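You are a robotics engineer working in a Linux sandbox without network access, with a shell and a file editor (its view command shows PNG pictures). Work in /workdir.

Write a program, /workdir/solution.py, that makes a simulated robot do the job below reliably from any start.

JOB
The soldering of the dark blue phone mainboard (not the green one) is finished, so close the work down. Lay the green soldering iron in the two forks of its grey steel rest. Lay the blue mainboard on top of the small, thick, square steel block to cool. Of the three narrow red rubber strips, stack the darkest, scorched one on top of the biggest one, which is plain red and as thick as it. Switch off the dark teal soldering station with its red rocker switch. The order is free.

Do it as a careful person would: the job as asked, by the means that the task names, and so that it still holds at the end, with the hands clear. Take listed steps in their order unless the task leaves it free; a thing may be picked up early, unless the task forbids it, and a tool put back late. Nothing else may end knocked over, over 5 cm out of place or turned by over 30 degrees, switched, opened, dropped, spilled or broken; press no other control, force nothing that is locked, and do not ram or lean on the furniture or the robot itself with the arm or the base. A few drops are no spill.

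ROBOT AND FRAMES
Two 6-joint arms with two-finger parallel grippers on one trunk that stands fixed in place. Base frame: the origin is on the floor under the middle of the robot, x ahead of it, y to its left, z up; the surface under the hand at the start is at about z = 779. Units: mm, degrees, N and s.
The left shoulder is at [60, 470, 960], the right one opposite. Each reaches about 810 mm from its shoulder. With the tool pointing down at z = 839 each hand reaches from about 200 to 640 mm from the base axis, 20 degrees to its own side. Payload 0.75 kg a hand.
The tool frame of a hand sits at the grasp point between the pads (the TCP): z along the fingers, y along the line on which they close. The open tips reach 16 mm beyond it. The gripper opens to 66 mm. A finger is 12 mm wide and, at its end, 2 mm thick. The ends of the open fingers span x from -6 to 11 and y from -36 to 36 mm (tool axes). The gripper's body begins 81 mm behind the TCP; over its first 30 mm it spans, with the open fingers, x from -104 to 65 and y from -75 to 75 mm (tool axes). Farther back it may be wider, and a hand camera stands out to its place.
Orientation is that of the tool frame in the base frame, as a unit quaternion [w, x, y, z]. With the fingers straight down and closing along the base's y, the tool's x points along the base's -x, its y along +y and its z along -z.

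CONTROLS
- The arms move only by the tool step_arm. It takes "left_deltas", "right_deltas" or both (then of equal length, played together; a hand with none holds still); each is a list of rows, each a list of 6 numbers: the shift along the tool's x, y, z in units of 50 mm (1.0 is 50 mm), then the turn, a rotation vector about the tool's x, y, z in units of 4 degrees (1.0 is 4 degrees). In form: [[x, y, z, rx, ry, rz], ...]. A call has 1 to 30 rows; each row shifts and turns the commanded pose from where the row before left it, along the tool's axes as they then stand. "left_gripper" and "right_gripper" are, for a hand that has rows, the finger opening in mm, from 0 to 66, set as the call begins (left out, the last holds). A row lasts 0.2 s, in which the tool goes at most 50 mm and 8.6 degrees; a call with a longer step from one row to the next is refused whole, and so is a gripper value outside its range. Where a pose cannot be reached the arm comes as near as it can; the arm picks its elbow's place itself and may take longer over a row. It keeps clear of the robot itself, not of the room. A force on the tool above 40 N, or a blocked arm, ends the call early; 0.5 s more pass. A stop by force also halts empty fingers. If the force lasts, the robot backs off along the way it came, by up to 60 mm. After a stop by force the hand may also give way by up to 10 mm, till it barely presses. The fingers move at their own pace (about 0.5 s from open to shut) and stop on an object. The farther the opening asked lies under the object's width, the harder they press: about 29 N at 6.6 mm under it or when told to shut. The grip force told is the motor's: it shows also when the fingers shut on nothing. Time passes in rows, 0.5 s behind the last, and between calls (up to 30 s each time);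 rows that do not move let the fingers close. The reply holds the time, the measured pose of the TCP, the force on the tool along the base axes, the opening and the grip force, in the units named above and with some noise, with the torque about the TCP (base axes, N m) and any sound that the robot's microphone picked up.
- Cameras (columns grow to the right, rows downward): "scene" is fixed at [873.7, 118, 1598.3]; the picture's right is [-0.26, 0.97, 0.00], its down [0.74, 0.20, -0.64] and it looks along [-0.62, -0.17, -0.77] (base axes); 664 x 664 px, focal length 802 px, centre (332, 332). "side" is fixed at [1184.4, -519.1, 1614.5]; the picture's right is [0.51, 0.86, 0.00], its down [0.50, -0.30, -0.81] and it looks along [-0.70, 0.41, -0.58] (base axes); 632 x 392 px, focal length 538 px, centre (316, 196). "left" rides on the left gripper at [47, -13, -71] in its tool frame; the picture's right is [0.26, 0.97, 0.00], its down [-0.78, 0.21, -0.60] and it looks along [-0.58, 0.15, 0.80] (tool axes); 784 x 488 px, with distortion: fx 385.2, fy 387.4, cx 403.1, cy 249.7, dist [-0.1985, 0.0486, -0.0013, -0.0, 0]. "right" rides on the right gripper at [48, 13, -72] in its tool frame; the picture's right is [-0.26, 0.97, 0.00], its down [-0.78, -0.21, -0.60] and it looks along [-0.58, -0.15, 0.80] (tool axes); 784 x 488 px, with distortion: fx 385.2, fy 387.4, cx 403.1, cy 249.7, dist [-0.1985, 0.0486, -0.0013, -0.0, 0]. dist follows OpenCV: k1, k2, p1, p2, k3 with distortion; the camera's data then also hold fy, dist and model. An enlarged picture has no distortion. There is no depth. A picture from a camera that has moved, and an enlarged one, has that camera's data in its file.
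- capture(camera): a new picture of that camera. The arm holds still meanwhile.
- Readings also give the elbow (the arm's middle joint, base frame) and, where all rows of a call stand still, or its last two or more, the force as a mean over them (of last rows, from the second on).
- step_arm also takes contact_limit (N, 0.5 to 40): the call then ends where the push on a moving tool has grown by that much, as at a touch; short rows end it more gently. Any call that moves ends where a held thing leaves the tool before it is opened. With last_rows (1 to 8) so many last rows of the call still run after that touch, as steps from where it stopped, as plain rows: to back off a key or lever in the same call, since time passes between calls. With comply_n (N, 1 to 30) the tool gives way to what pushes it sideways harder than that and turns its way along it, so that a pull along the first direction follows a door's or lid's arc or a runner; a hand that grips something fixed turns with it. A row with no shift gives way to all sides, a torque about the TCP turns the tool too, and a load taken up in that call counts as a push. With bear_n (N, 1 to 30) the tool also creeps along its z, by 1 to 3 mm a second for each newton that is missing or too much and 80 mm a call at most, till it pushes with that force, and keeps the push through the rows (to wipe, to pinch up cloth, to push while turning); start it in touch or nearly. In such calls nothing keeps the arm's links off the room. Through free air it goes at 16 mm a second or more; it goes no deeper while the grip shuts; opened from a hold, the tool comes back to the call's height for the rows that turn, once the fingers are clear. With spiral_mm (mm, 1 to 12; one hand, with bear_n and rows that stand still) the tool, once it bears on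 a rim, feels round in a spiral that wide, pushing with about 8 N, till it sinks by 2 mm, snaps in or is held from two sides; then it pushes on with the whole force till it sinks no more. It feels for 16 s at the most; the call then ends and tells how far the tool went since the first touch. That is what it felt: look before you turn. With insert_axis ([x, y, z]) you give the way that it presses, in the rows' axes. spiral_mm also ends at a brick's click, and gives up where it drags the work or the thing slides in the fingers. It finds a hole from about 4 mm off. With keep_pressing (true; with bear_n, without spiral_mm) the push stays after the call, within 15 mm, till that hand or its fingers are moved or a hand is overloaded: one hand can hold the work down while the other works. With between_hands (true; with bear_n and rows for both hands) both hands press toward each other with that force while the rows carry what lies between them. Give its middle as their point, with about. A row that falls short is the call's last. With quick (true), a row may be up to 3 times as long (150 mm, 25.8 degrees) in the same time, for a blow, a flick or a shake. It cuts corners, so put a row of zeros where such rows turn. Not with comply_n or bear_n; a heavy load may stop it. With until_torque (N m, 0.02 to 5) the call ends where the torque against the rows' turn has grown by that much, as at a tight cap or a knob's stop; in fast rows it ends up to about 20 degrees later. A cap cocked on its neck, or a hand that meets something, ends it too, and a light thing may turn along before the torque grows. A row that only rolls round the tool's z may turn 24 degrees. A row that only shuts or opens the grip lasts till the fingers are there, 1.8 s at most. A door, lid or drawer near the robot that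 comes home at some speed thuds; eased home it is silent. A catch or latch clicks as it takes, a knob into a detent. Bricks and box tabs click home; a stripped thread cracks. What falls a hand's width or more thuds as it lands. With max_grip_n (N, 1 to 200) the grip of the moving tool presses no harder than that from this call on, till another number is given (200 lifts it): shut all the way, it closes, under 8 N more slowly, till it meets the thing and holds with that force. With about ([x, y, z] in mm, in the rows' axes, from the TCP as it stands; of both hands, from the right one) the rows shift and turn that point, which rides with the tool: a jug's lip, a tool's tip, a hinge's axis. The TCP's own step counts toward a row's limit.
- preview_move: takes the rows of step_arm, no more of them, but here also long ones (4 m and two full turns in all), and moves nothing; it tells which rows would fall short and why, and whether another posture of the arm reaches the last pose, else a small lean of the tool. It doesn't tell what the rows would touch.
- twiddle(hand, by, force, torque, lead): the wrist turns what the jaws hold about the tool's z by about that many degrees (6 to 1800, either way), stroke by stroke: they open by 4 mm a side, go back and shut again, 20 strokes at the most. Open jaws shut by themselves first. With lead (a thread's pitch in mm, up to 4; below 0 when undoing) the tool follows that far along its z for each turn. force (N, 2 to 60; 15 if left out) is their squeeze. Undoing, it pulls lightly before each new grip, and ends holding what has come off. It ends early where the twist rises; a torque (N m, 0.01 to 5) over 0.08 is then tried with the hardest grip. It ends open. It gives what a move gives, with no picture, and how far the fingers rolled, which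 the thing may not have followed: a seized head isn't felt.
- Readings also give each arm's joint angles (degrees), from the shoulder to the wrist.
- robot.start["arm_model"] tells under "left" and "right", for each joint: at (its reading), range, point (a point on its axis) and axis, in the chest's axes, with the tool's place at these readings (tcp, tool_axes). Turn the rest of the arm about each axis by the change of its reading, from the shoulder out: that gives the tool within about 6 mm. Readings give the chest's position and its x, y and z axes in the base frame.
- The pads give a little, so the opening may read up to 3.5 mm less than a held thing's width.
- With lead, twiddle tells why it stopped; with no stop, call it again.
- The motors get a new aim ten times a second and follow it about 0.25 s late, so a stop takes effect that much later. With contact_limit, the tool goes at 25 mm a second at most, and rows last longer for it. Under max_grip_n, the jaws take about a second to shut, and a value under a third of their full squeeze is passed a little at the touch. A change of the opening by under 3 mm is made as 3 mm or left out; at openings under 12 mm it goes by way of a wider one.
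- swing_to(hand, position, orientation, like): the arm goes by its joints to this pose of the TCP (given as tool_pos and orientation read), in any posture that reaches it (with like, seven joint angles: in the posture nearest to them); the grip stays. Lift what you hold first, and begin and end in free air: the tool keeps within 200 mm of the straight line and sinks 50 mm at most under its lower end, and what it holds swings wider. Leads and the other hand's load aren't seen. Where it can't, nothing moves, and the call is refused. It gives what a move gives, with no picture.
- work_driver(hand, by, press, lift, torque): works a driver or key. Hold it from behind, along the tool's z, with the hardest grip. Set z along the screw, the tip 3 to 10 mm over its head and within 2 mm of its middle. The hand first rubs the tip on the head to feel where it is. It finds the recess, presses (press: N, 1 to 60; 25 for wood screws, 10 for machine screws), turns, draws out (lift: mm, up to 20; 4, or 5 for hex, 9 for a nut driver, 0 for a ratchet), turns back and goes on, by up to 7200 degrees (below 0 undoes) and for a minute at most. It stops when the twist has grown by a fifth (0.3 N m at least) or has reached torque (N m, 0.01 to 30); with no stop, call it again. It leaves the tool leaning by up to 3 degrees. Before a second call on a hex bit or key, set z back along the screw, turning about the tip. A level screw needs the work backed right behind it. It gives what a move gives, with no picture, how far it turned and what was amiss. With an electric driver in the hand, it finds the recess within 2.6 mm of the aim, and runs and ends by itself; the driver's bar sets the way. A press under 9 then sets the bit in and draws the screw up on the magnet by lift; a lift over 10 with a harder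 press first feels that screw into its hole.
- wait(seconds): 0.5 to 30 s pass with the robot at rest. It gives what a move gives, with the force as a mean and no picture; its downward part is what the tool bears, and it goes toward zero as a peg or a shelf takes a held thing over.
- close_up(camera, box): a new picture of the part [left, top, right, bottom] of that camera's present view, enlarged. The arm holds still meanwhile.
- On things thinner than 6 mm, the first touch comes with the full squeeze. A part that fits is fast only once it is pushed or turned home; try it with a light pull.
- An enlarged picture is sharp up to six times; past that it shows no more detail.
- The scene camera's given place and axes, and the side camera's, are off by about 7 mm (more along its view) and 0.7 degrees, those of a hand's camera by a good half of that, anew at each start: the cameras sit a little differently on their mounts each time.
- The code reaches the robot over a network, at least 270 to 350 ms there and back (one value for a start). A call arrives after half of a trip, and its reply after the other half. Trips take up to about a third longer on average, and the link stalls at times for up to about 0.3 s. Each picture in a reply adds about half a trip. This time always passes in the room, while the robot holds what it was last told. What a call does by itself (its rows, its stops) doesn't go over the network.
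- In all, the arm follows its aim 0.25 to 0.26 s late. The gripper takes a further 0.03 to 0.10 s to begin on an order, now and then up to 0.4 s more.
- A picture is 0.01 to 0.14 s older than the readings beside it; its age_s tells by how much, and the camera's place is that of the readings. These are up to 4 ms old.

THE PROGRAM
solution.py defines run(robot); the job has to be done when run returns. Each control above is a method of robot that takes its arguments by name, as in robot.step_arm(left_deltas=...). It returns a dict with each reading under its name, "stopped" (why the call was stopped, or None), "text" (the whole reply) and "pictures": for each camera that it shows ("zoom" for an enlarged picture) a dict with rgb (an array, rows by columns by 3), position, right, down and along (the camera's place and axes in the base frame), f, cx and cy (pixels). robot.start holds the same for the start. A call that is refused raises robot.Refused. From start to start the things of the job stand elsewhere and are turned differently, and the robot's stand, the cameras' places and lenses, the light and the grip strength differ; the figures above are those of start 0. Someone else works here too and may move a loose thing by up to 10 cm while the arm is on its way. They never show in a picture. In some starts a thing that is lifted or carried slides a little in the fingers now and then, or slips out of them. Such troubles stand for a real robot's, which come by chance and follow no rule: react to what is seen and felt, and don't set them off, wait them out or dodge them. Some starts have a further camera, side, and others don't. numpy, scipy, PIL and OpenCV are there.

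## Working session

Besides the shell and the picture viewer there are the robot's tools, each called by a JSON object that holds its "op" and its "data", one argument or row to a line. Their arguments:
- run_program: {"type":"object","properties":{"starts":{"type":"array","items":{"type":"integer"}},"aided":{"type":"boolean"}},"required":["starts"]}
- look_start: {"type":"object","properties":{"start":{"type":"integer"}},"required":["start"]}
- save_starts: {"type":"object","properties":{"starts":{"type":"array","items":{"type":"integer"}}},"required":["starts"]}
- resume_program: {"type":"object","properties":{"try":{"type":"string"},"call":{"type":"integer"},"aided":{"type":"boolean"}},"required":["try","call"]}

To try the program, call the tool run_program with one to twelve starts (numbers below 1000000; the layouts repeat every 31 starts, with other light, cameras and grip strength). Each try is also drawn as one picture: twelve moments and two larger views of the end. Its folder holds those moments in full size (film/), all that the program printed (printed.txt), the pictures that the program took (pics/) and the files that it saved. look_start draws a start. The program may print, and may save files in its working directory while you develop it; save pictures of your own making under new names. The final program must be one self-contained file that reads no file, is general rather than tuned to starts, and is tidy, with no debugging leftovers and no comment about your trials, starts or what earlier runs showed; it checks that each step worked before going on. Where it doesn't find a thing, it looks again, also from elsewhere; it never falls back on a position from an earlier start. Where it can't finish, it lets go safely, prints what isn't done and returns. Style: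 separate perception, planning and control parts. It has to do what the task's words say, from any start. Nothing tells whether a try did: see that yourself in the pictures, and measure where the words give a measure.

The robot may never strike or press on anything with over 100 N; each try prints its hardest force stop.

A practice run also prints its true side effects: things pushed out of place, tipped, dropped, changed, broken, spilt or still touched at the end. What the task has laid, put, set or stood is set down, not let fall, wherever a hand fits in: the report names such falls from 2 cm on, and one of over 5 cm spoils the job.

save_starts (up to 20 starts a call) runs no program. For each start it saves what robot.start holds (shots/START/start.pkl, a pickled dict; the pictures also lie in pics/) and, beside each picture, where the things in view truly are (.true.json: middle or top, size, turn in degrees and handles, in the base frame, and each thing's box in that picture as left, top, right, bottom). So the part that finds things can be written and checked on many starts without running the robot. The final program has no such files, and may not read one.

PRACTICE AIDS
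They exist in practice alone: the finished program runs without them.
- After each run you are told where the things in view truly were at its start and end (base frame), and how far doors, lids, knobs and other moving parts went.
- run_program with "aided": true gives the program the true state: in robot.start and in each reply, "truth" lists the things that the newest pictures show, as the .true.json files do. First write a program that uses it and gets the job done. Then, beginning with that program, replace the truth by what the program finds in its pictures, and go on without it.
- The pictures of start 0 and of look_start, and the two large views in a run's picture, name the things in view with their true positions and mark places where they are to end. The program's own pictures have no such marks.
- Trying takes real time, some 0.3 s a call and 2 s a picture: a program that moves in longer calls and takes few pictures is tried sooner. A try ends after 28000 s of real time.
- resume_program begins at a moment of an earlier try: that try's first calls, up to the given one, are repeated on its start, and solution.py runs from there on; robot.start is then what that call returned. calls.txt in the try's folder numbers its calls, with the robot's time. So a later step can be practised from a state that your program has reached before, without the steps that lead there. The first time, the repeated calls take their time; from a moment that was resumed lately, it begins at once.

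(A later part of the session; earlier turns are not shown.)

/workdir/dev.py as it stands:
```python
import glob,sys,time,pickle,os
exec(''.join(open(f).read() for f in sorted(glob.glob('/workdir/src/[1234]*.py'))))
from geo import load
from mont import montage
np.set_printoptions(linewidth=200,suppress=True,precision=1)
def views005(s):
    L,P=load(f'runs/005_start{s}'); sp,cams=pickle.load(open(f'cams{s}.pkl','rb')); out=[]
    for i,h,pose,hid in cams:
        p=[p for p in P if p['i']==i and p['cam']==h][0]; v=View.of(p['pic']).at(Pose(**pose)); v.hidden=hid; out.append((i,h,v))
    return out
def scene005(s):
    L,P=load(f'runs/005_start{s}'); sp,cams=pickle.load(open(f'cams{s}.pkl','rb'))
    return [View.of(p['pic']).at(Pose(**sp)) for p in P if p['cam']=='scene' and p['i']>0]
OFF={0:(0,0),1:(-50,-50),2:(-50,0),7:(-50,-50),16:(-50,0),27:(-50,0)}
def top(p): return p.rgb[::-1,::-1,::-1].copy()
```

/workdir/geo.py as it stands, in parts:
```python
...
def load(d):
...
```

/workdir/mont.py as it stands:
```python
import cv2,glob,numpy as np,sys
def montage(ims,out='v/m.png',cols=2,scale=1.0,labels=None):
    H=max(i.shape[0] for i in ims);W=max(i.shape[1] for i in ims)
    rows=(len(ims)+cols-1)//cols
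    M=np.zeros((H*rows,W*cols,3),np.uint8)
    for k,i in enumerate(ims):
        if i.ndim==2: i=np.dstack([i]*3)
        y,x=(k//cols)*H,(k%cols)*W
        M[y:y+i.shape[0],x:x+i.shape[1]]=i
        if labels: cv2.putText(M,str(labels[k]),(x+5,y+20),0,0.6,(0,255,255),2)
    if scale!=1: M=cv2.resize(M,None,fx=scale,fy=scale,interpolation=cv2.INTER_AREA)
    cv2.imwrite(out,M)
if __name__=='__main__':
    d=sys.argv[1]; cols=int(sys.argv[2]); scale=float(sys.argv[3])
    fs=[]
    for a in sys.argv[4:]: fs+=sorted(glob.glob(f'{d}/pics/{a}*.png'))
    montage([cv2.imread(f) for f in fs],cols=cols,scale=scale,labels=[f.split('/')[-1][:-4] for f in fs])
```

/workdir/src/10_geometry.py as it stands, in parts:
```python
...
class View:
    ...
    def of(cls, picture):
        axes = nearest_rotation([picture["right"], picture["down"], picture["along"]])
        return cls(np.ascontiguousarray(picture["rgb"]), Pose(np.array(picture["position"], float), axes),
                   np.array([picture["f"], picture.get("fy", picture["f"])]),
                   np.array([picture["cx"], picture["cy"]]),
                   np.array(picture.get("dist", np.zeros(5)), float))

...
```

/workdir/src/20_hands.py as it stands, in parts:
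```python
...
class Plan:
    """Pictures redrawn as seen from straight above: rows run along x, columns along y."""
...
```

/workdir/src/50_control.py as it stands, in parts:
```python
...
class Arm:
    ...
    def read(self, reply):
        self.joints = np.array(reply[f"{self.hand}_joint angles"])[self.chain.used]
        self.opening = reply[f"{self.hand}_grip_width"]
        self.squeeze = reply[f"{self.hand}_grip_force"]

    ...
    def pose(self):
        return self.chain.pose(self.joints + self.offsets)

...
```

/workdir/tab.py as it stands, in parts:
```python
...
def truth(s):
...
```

View /workdir/v/m.png

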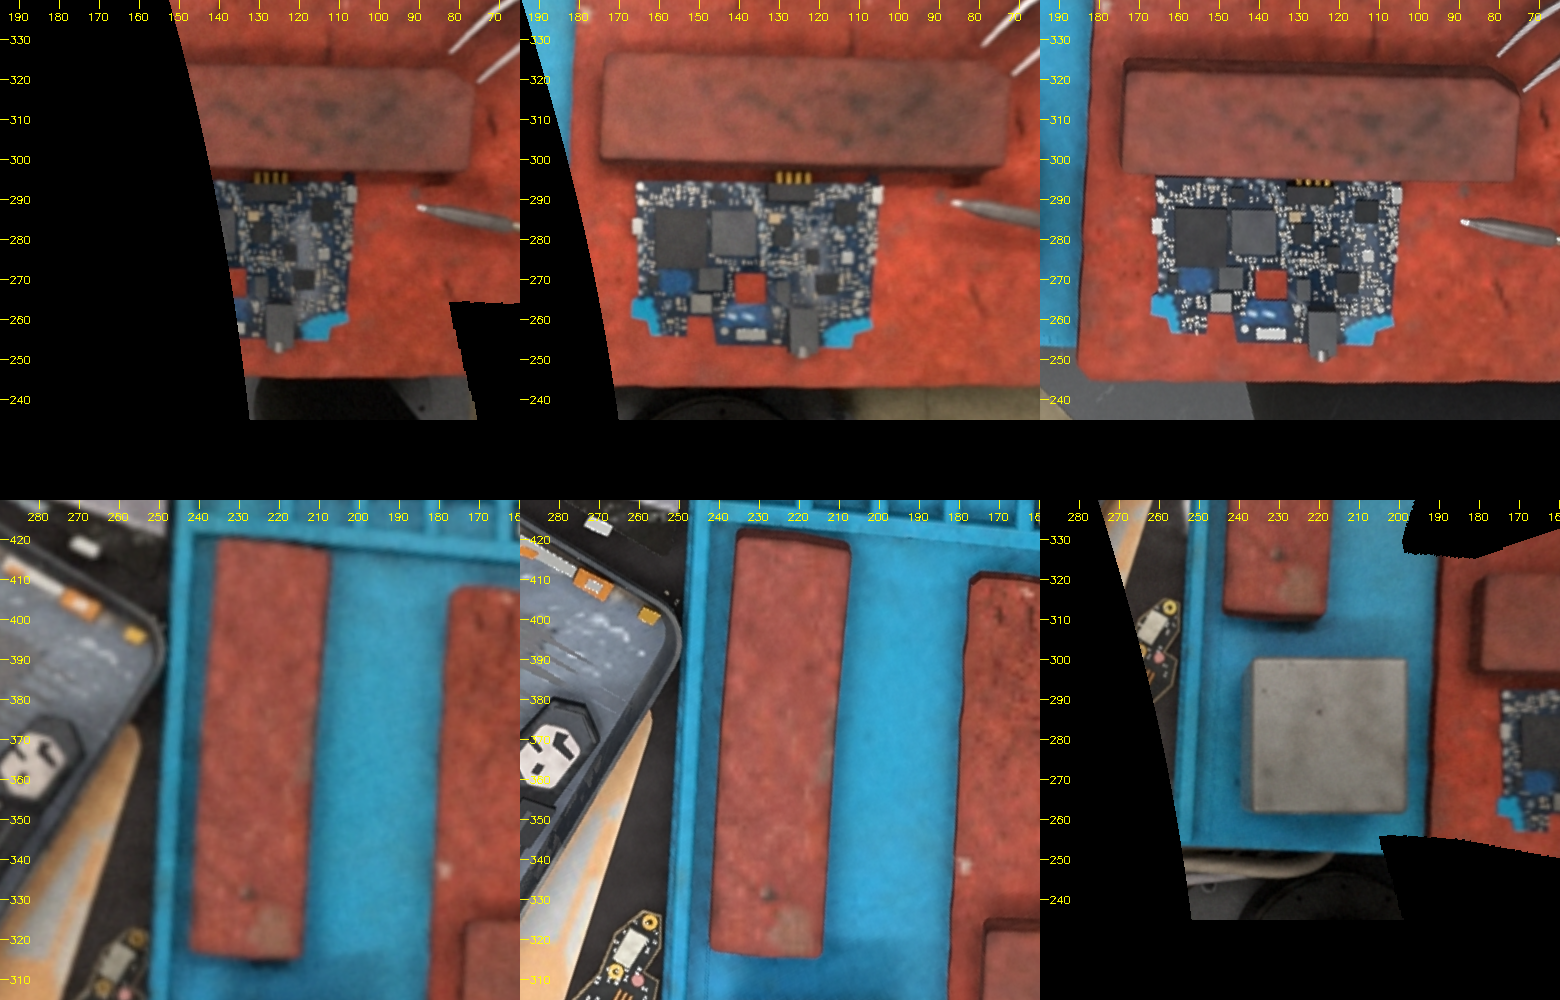

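```bash
cd /workdir && cat > cstat.py <<'E'
import sys
exec(open('dev.py').read())
from tab import truth
from collections import defaultdict
D=defaultdict(list)
R={'scorched':((360,125,796),(7,38)),'long':((417,225,790),(38,6)),'offcut':((372,-54,788),(16,7)),'pad':((395,130,788),(12,30)),'block':((331,217,803),(12,12)),'board':((325,135,790),(13,22)),'rest':((347,-165,783),(14,10)),'mat':((420,195,783),(25,5)),'bench':((560,60,780),(25,25)),'teal':((600,-90,828),(8,8)),'iron':((315,-25,800),(1.5,3))}
for s in (0,1,2,7,16,27):
    o=np.r_[np.array(truth(s)['soldering iron']['centre'][:2])-[321,3],0]
    for tag,vs in [('scene',scene005(s))]+[(h,[v]) for i,h,v in views005(s)]:
        for n,(c,h) in R.items():
            c=c+o; p=Plan.of(vs,[c[0]-h[0],c[0]+h[0],c[1]-h[1],c[1]+h[1]],c[2],1.0,reach=np.inf if tag=='scene' else 380)
            if p.seen.mean()>0.9: D[n,s,tag].append(np.median(p.rgb[p.seen],0))
for n in R:
    print(n)
    for tag in('scene','left','right'):
        o='   %-6s'%tag
        for s in (0,1,2,7,16,27):
            a=np.array(D[n,s,tag])
            if len(a)==0: o+=' |'+' '*25; continue
            rg=np.log(a[:,0]/a[:,1]); bg=np.log(a[:,2]/a[:,1])
            o+=' |%3d %5.2f..%5.2f %5.2f n%-2d'%(np.median(a.max(1)),rg.min(),rg.max(),np.median(bg),len(a))
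        print(o)
E
python3 cstat.py
python3 - <<'E'
exec(open('/workdir/dev.py').read())
V={i:v for i,h,v in views005(2)}; W={i:v for i,h,v in views005(16)}
montage([V[i].rgb[...,::-1] for i in (23,25)]+[W[i].rgb[...,::-1] for i in (27,33)],cols=2)
E
```

```text
scorched
   scene  |162  0.41.. 0.41 -0.09 n1  |121  0.48.. 0.48 -0.14 n1  |130  0.45.. 0.45 -0.13 n1  |112  0.43.. 0.43 -0.13 n1  |120  0.50.. 0.50 -0.15 n1  |144  0.49.. 0.49 -0.19 n1 
   left   |127  0.46.. 0.47 -0.15 n6  |132  0.53.. 0.55 -0.19 n8  |121  0.48.. 0.50 -0.17 n6  |123  0.46.. 0.48 -0.15 n6  |127  0.47.. 0.50 -0.12 n7  |114  0.51.. 0.54 -0.18 n6 
   right  |147  0.39.. 0.40 -0.08 n2  |136  0.52.. 0.54 -0.17 n5  |136  0.42.. 0.44 -0.13 n5  |133  0.47.. 0.55 -0.16 n5  |170  0.51.. 0.53 -0.15 n5  |116  0.44.. 0.48 -0.15 n5 
long
   scene  |211  0.59.. 0.59 -0.08 n1  |158  0.66.. 0.66 -0.14 n1  |169  0.63.. 0.63 -0.12 n1  |147  0.62.. 0.62 -0.12 n1  |152  0.65.. 0.65 -0.12 n1  |179  0.64.. 0.64 -0.19 n1 
   left   |165  0.63.. 0.64 -0.14 n4  |170  0.69.. 0.70 -0.18 n7  |158  0.65.. 0.67 -0.17 n4  |165  0.63.. 0.64 -0.15 n5  |158  0.62.. 0.63 -0.11 n5  |153  0.66.. 0.67 -0.18 n5 
   right  |                          |175  0.65.. 0.67 -0.17 n2  |                          |177  0.61.. 0.62 -0.15 n2  |                          |                         
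offcut
   scene  |212  0.54.. 0.54 -0.14 n1  |163  0.58.. 0.58 -0.21 n1  |170  0.57.. 0.57 -0.18 n1  |152  0.56.. 0.56 -0.16 n1  |157  0.58.. 0.58 -0.19 n1  |180  0.59.. 0.59 -0.24 n1 
   left   |161  0.57.. 0.59 -0.20 n9  |171  0.61.. 0.64 -0.23 n8  |156  0.58.. 0.61 -0.22 n8  |156  0.57.. 0.59 -0.19 n8  |159  0.54.. 0.57 -0.17 n8  |144  0.60.. 0.61 -0.23 n8 
   right  |177  0.48.. 0.52 -0.14 n8  |163  0.62.. 0.64 -0.24 n10 |166  0.54.. 0.56 -0.18 n7  |158  0.58.. 0.60 -0.21 n9  |199  0.59.. 0.60 -0.20 n6  |146  0.54.. 0.57 -0.21 n8 
pad
   scene  |200  0.69.. 0.69 -0.20 n1  |152  0.76.. 0.76 -0.26 n1  |163  0.74.. 0.74 -0.23 n1  |141  0.76.. 0.76 -0.24 n1  |144  0.74.. 0.74 -0.23 n1  |173  0.77.. 0.77 -0.29 n1 
   left   |150  0.76.. 0.76 -0.26 n3  |168  0.79.. 0.81 -0.29 n5  |157  0.75.. 0.77 -0.30 n3  |161  0.76.. 0.79 -0.27 n4  |150  0.70.. 0.72 -0.22 n5  |137  0.79.. 0.80 -0.30 n2 
   right  |178  0.64.. 0.66 -0.18 n2  |164  0.77.. 0.79 -0.28 n4  |171  0.68.. 0.70 -0.22 n4  |165  0.74.. 0.77 -0.26 n4  |189  0.72.. 0.74 -0.23 n4  |143  0.71.. 0.72 -0.25 n3 
block
   scene  |236 -0.01..-0.01  0.00 n1  |177  0.04.. 0.04 -0.04 n1  |160  0.01.. 0.01 -0.03 n1  |131  0.00.. 0.00 -0.02 n1  |165  0.03.. 0.03 -0.03 n1  |197  0.04.. 0.04 -0.08 n1 
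   left   |148  0.02.. 0.03 -0.05 n5  |158  0.08.. 0.09 -0.08 n5  |136  0.04.. 0.05 -0.07 n4  |145  0.03.. 0.04 -0.05 n4  |141  0.01.. 0.02 -0.03 n4  |129  0.05.. 0.05 -0.07 n4 
   right  |                          |152  0.08.. 0.08 -0.08 n4  |155  0.01.. 0.01 -0.04 n2  |152 -0.43.. 0.04 -0.06 n4  |                          |125  0.00.. 0.00 -0.05 n2 
board
   scene  |139 -0.04..-0.04  0.08 n1  | 99  0.02.. 0.02  0.02 n1  | 92 -0.01..-0.01  0.09 n1  | 83 -0.01..-0.01  0.11 n1  |101  0.00.. 0.00  0.04 n1  |104  0.01.. 0.01 -0.01 n1 
   left   | 83 -0.05.. 0.01  0.07 n8  | 74  0.00.. 0.10  0.04 n8  | 74 -0.05.. 0.01  0.04 n7  | 81 -0.04.. 0.04  0.06 n7  | 78 -0.11..-0.03  0.10 n8  | 66 -0.07.. 0.02  0.04 n7 
   right  |104 -0.08..-0.05  0.10 n4  | 80  0.04.. 0.05  0.03 n4  | 92 -0.06..-0.05  0.07 n4  | 85  0.01.. 0.08  0.02 n4  | 89 -0.02.. 0.00  0.04 n5  | 73 -0.08..-0.03  0.05 n4 
rest
   scene  |139 -0.03..-0.03  0.06 n1  |105  0.01.. 0.01  0.00 n1  | 93  0.00.. 0.00  0.03 n1  |103 -0.02..-0.02  0.02 n1  |109  0.01.. 0.01  0.02 n1  |102  0.02.. 0.02 -0.04 n1 
   left   | 96 -0.08.. 0.00  0.03 n4  | 96  0.05.. 0.06 -0.02 n2  | 85 -0.01.. 0.02 -0.01 n3  | 91 -0.05.. 0.00  0.03 n4  | 96 -0.03..-0.01  0.04 n3  | 83 -0.01.. 0.03  0.00 n3 
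   right  |119 -0.06..-0.05  0.06 n10 | 93  0.06.. 0.08 -0.03 n7  |102 -0.02..-0.01  0.02 n8  | 93  0.01.. 0.03 -0.01 n6  |116  0.04.. 0.05  0.00 n4  | 89 -0.03..-0.02  0.00 n5 
mat
   scene  |255 -0.95..-0.95  0.17 n1  |194 -0.78..-0.78  0.19 n1  |207 -1.12..-1.12  0.22 n1  |184 -1.21..-1.21  0.22 n1  |187 -0.86..-0.86  0.20 n1  |206 -0.84..-0.84  0.16 n1 
   left   |195 -1.09..-0.77  0.20 n7  |196 -1.01..-0.90  0.17 n6  |182 -1.03..-0.73  0.18 n5  |199 -0.98..-0.73  0.20 n5  |211 -1.10..-0.95  0.22 n6  |170 -1.08..-0.75  0.18 n6 
   right  |                          |183 -0.75..-0.61  0.16 n4  |                          |198 -0.77..-0.47  0.17 n4  |                          |                         
bench
   scene  | 88  0.05.. 0.05  0.02 n1  | 67  0.09.. 0.09 -0.03 n1  | 74  0.07.. 0.07 -0.01 n1  | 64  0.06.. 0.06 -0.02 n1  | 65  0.10.. 0.10 -0.02 n1  | 72  0.10.. 0.10 -0.06 n1 
   left   | 67  0.08.. 0.08 -0.03 n1  | 83  0.14.. 0.14 -0.06 n1  | 65  0.10.. 0.10 -0.05 n1  | 65  0.05.. 0.08 -0.05 n4  | 72  0.06.. 0.06  0.00 n1  | 59  0.11.. 0.11 -0.06 n2 
   right  |                          | 84  0.11.. 0.15 -0.06 n3  | 77  0.04.. 0.06 -0.02 n2  | 81  0.06.. 0.11 -0.05 n4  |                          | 70  0.04.. 0.04 -0.05 n1 
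teal
   scene  |124 -0.23..-0.23  0.07 n1  |101 -0.09..-0.09  0.01 n1  | 93 -0.21..-0.21  0.04 n1  | 87 -0.20..-0.20  0.04 n1  | 99 -0.11..-0.11  0.03 n1  | 91 -0.19..-0.19 -0.02 n1 
   left   |                          |                          |                          |                          |                          |                         
   right  |113 -0.21..-0.21  0.07 n1  | 92 -0.11..-0.06 -0.02 n4  |111 -0.18..-0.16  0.04 n3  | 95 -0.14..-0.11  0.00 n5  |113 -0.11..-0.07  0.01 n4  | 91 -0.20..-0.14  0.01 n4 
iron
   scene  |183 -1.48..-1.48 -0.85 n1  |138 -1.10..-1.10 -0.78 n1  |140 -1.65..-1.65 -0.91 n1  |146  0.78.. 0.78 -0.24 n1  |118  0.38.. 0.38 -0.42 n1  |170  0.75.. 0.75 -0.36 n1 
   left   |130 -1.63..-1.10 -0.90 n7  |130 -1.50..-0.95 -0.93 n8  |123 -1.52..-0.94 -0.89 n8  | 84 -1.45.. 0.78 -0.16 n7  |124 -1.30..-0.73 -0.55 n8  |101 -1.67..-0.71 -0.91 n8 
   right  |163 -1.24..-0.52 -0.53 n9  |130 -1.40..-0.56 -0.82 n9  |142 -1.30..-0.87 -0.72 n9  |103 -1.58.. 0.80 -0.35 n10 |143 -1.27..-0.59 -0.77 n8  | 96 -1.03.. 0.15 -0.88 n8 
```

View /workdir/v/m.png

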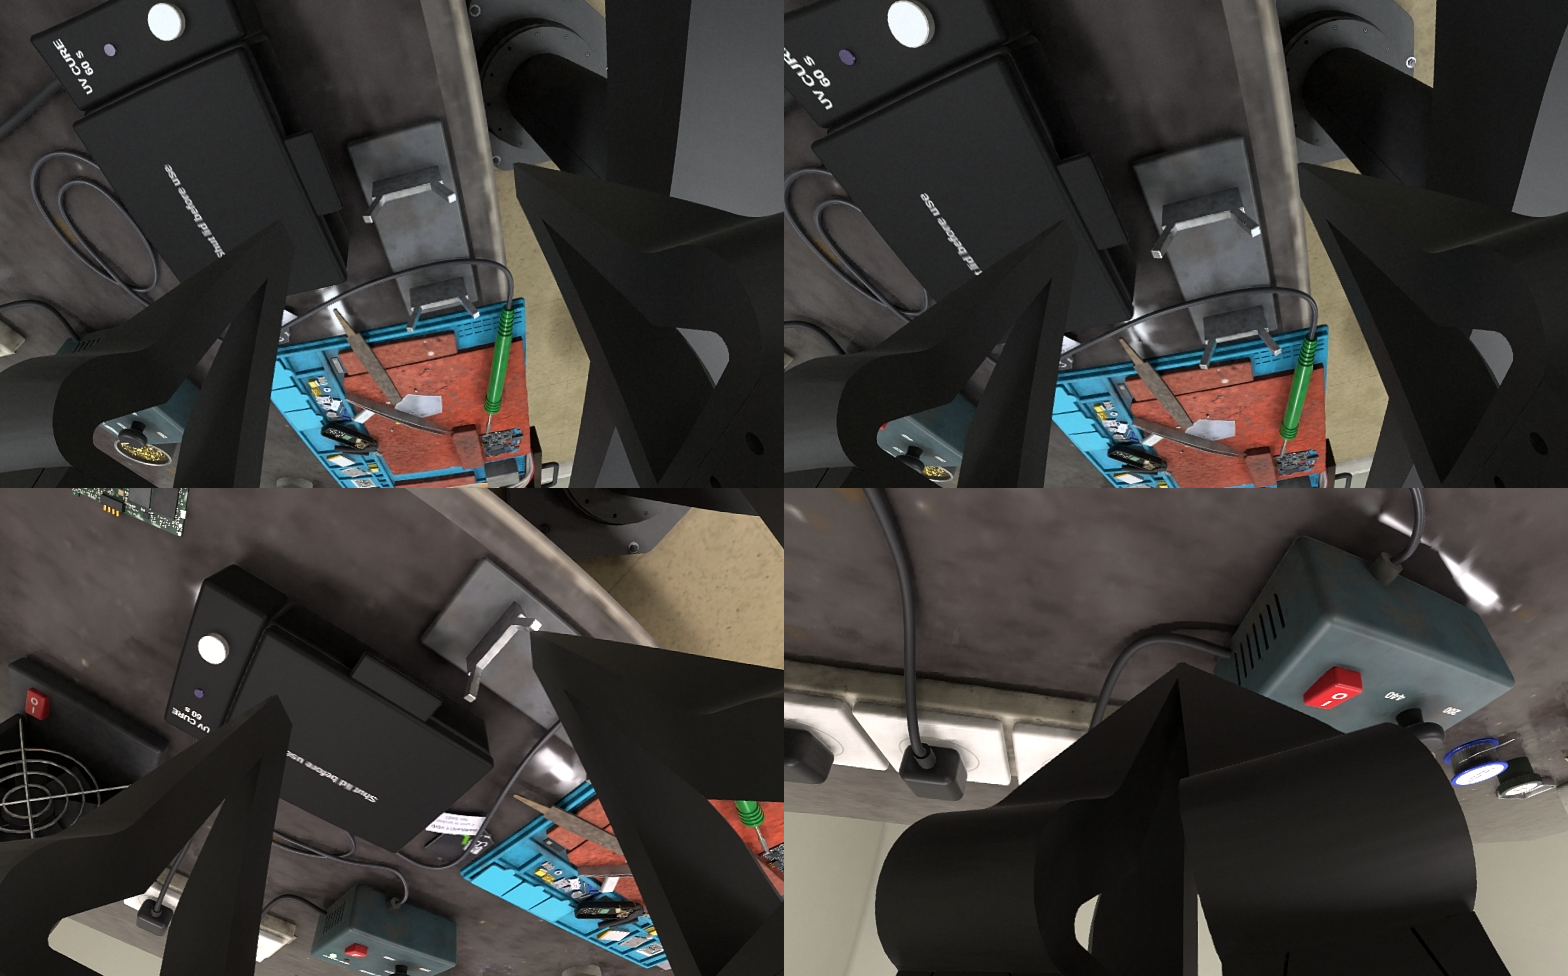

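```bash
cd /workdir && cat >> dev.py <<'E'
def grid(p):
    im=top(p); H,W=im.shape[:2]
    for x in np.arange(np.ceil(p.corner[0]/10)*10,p.corner[0]+H*p.cell,10):
        r=int(round(H-1-(x-p.corner[0])/p.cell)); cv2.line(im,(0,r),(8,r),(0,255,255)); cv2.putText(im,str(int(x)),(9,r+4),0,0.35,(0,255,255))
    for y in np.arange(np.ceil(p.corner[1]/10)*10,p.corner[1]+W*p.cell,10):
        c=int(round(W-1-(y-p.corner[1])/p.cell)); cv2.line(im,(c,0),(c,8),(0,255,255)); cv2.putText(im,str(int(y)),(c-12,20),0,0.35,(0,255,255))
    return im
E
python3 - <<'E'
exec(open('dev.py').read())
V={i:v for i,h,v in views005(2)}; S=scene005(2); W={i:v for i,h,v in views005(0)}
ims=[grid(Plan.of(S,[240,310,-95,95],795,0.25)),grid(Plan.of([V[15]],[240,310,-95,95],795,0.25)),
 grid(Plan.of([V[9]],[262,332,-245,-55],804,0.25)),grid(Plan.of([V[25]],[262,332,-245,-55],804,0.25)),
 grid(Plan.of([V[9]],[262,332,-245,-55],820,0.25)),grid(Plan.of([V[25]],[262,332,-245,-55],820,0.25)),
 grid(Plan.of(S,[535,605,-180,10],832,0.25)),grid(Plan.of([V[29]],[535,605,-180,10],832,0.25))]
montage(ims,cols=2); print(V[9].pose.p,V[25].pose.p,V[29].pose.p,S[0].pose.p)
for s in range(0,40):
    p=pickle.load(open(f'shots/{s}/start.pkl','rb'))['pictures']['scene']; print(s,np.array(p['position']).round().astype(int),int(p['f']),end='; ')
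E
```

```text
[ 303.5 -151.5 1079.6] [ 281.5 -284.5  939.2] [ 399.8 -205.9 1029.5] [ 907.5  294.4 1946.5]
0 [ 874  118 1598] 802; 1 [-107  399 1525] 713; 2 [ 900  289 1941] 912; 3 [ 725  399 1586] 642; 4 [ 847  233 1516] 657; 5 [ 859  368 1445] 659; 6 [ 887 -323 1510] 796; 7 [ 558 -520 1605] 693; 8 [ 788  507 1386] 618; 9 [ 926 -351 1445] 805; 10 [ 767  210 1599] 639; 11 [ 725  267 1626] 648; 12 [ 852  -40 1585] 823; 13 [ 869 -420 1394] 847; 14 [ 694 -258 1654] 741; 15 [ 825 -289 1541] 782; 16 [-185  374 1516] 710; 17 [ 914  332 1398] 696; 18 [-134  380 1555] 717; 19 [ 755 -412 1524] 799; 20 [1008  584 1696] 912; 21 [ -84  341 1614] 682; 22 [ 851 -361 1468] 819; 23 [ 766  199 1623] 733; 24 [ 696 -499 1499] 749; 25 [ 984 -139 1407] 874; 26 [ 936  545 1790] 912; 27 [1231  160 1665] 912; 28 [ 712 -555 1423] 728; 29 [ 932  103 1488] 821; 30 [ 854  375 1444] 656; 31 [ 895  162 1568] 771; 32 [ 906 -171 1518] 805; 33 [ 815  213 1578] 722; 34 [ 686  360 1632] 586; 35 [ 792  367 1477] 596; 36 [ 910 -121 1514] 813; 37 [ 873 -186 1585] 768; 38 [ 757   71 1649] 771; 39 [1275 -147 1605] 912; 
```

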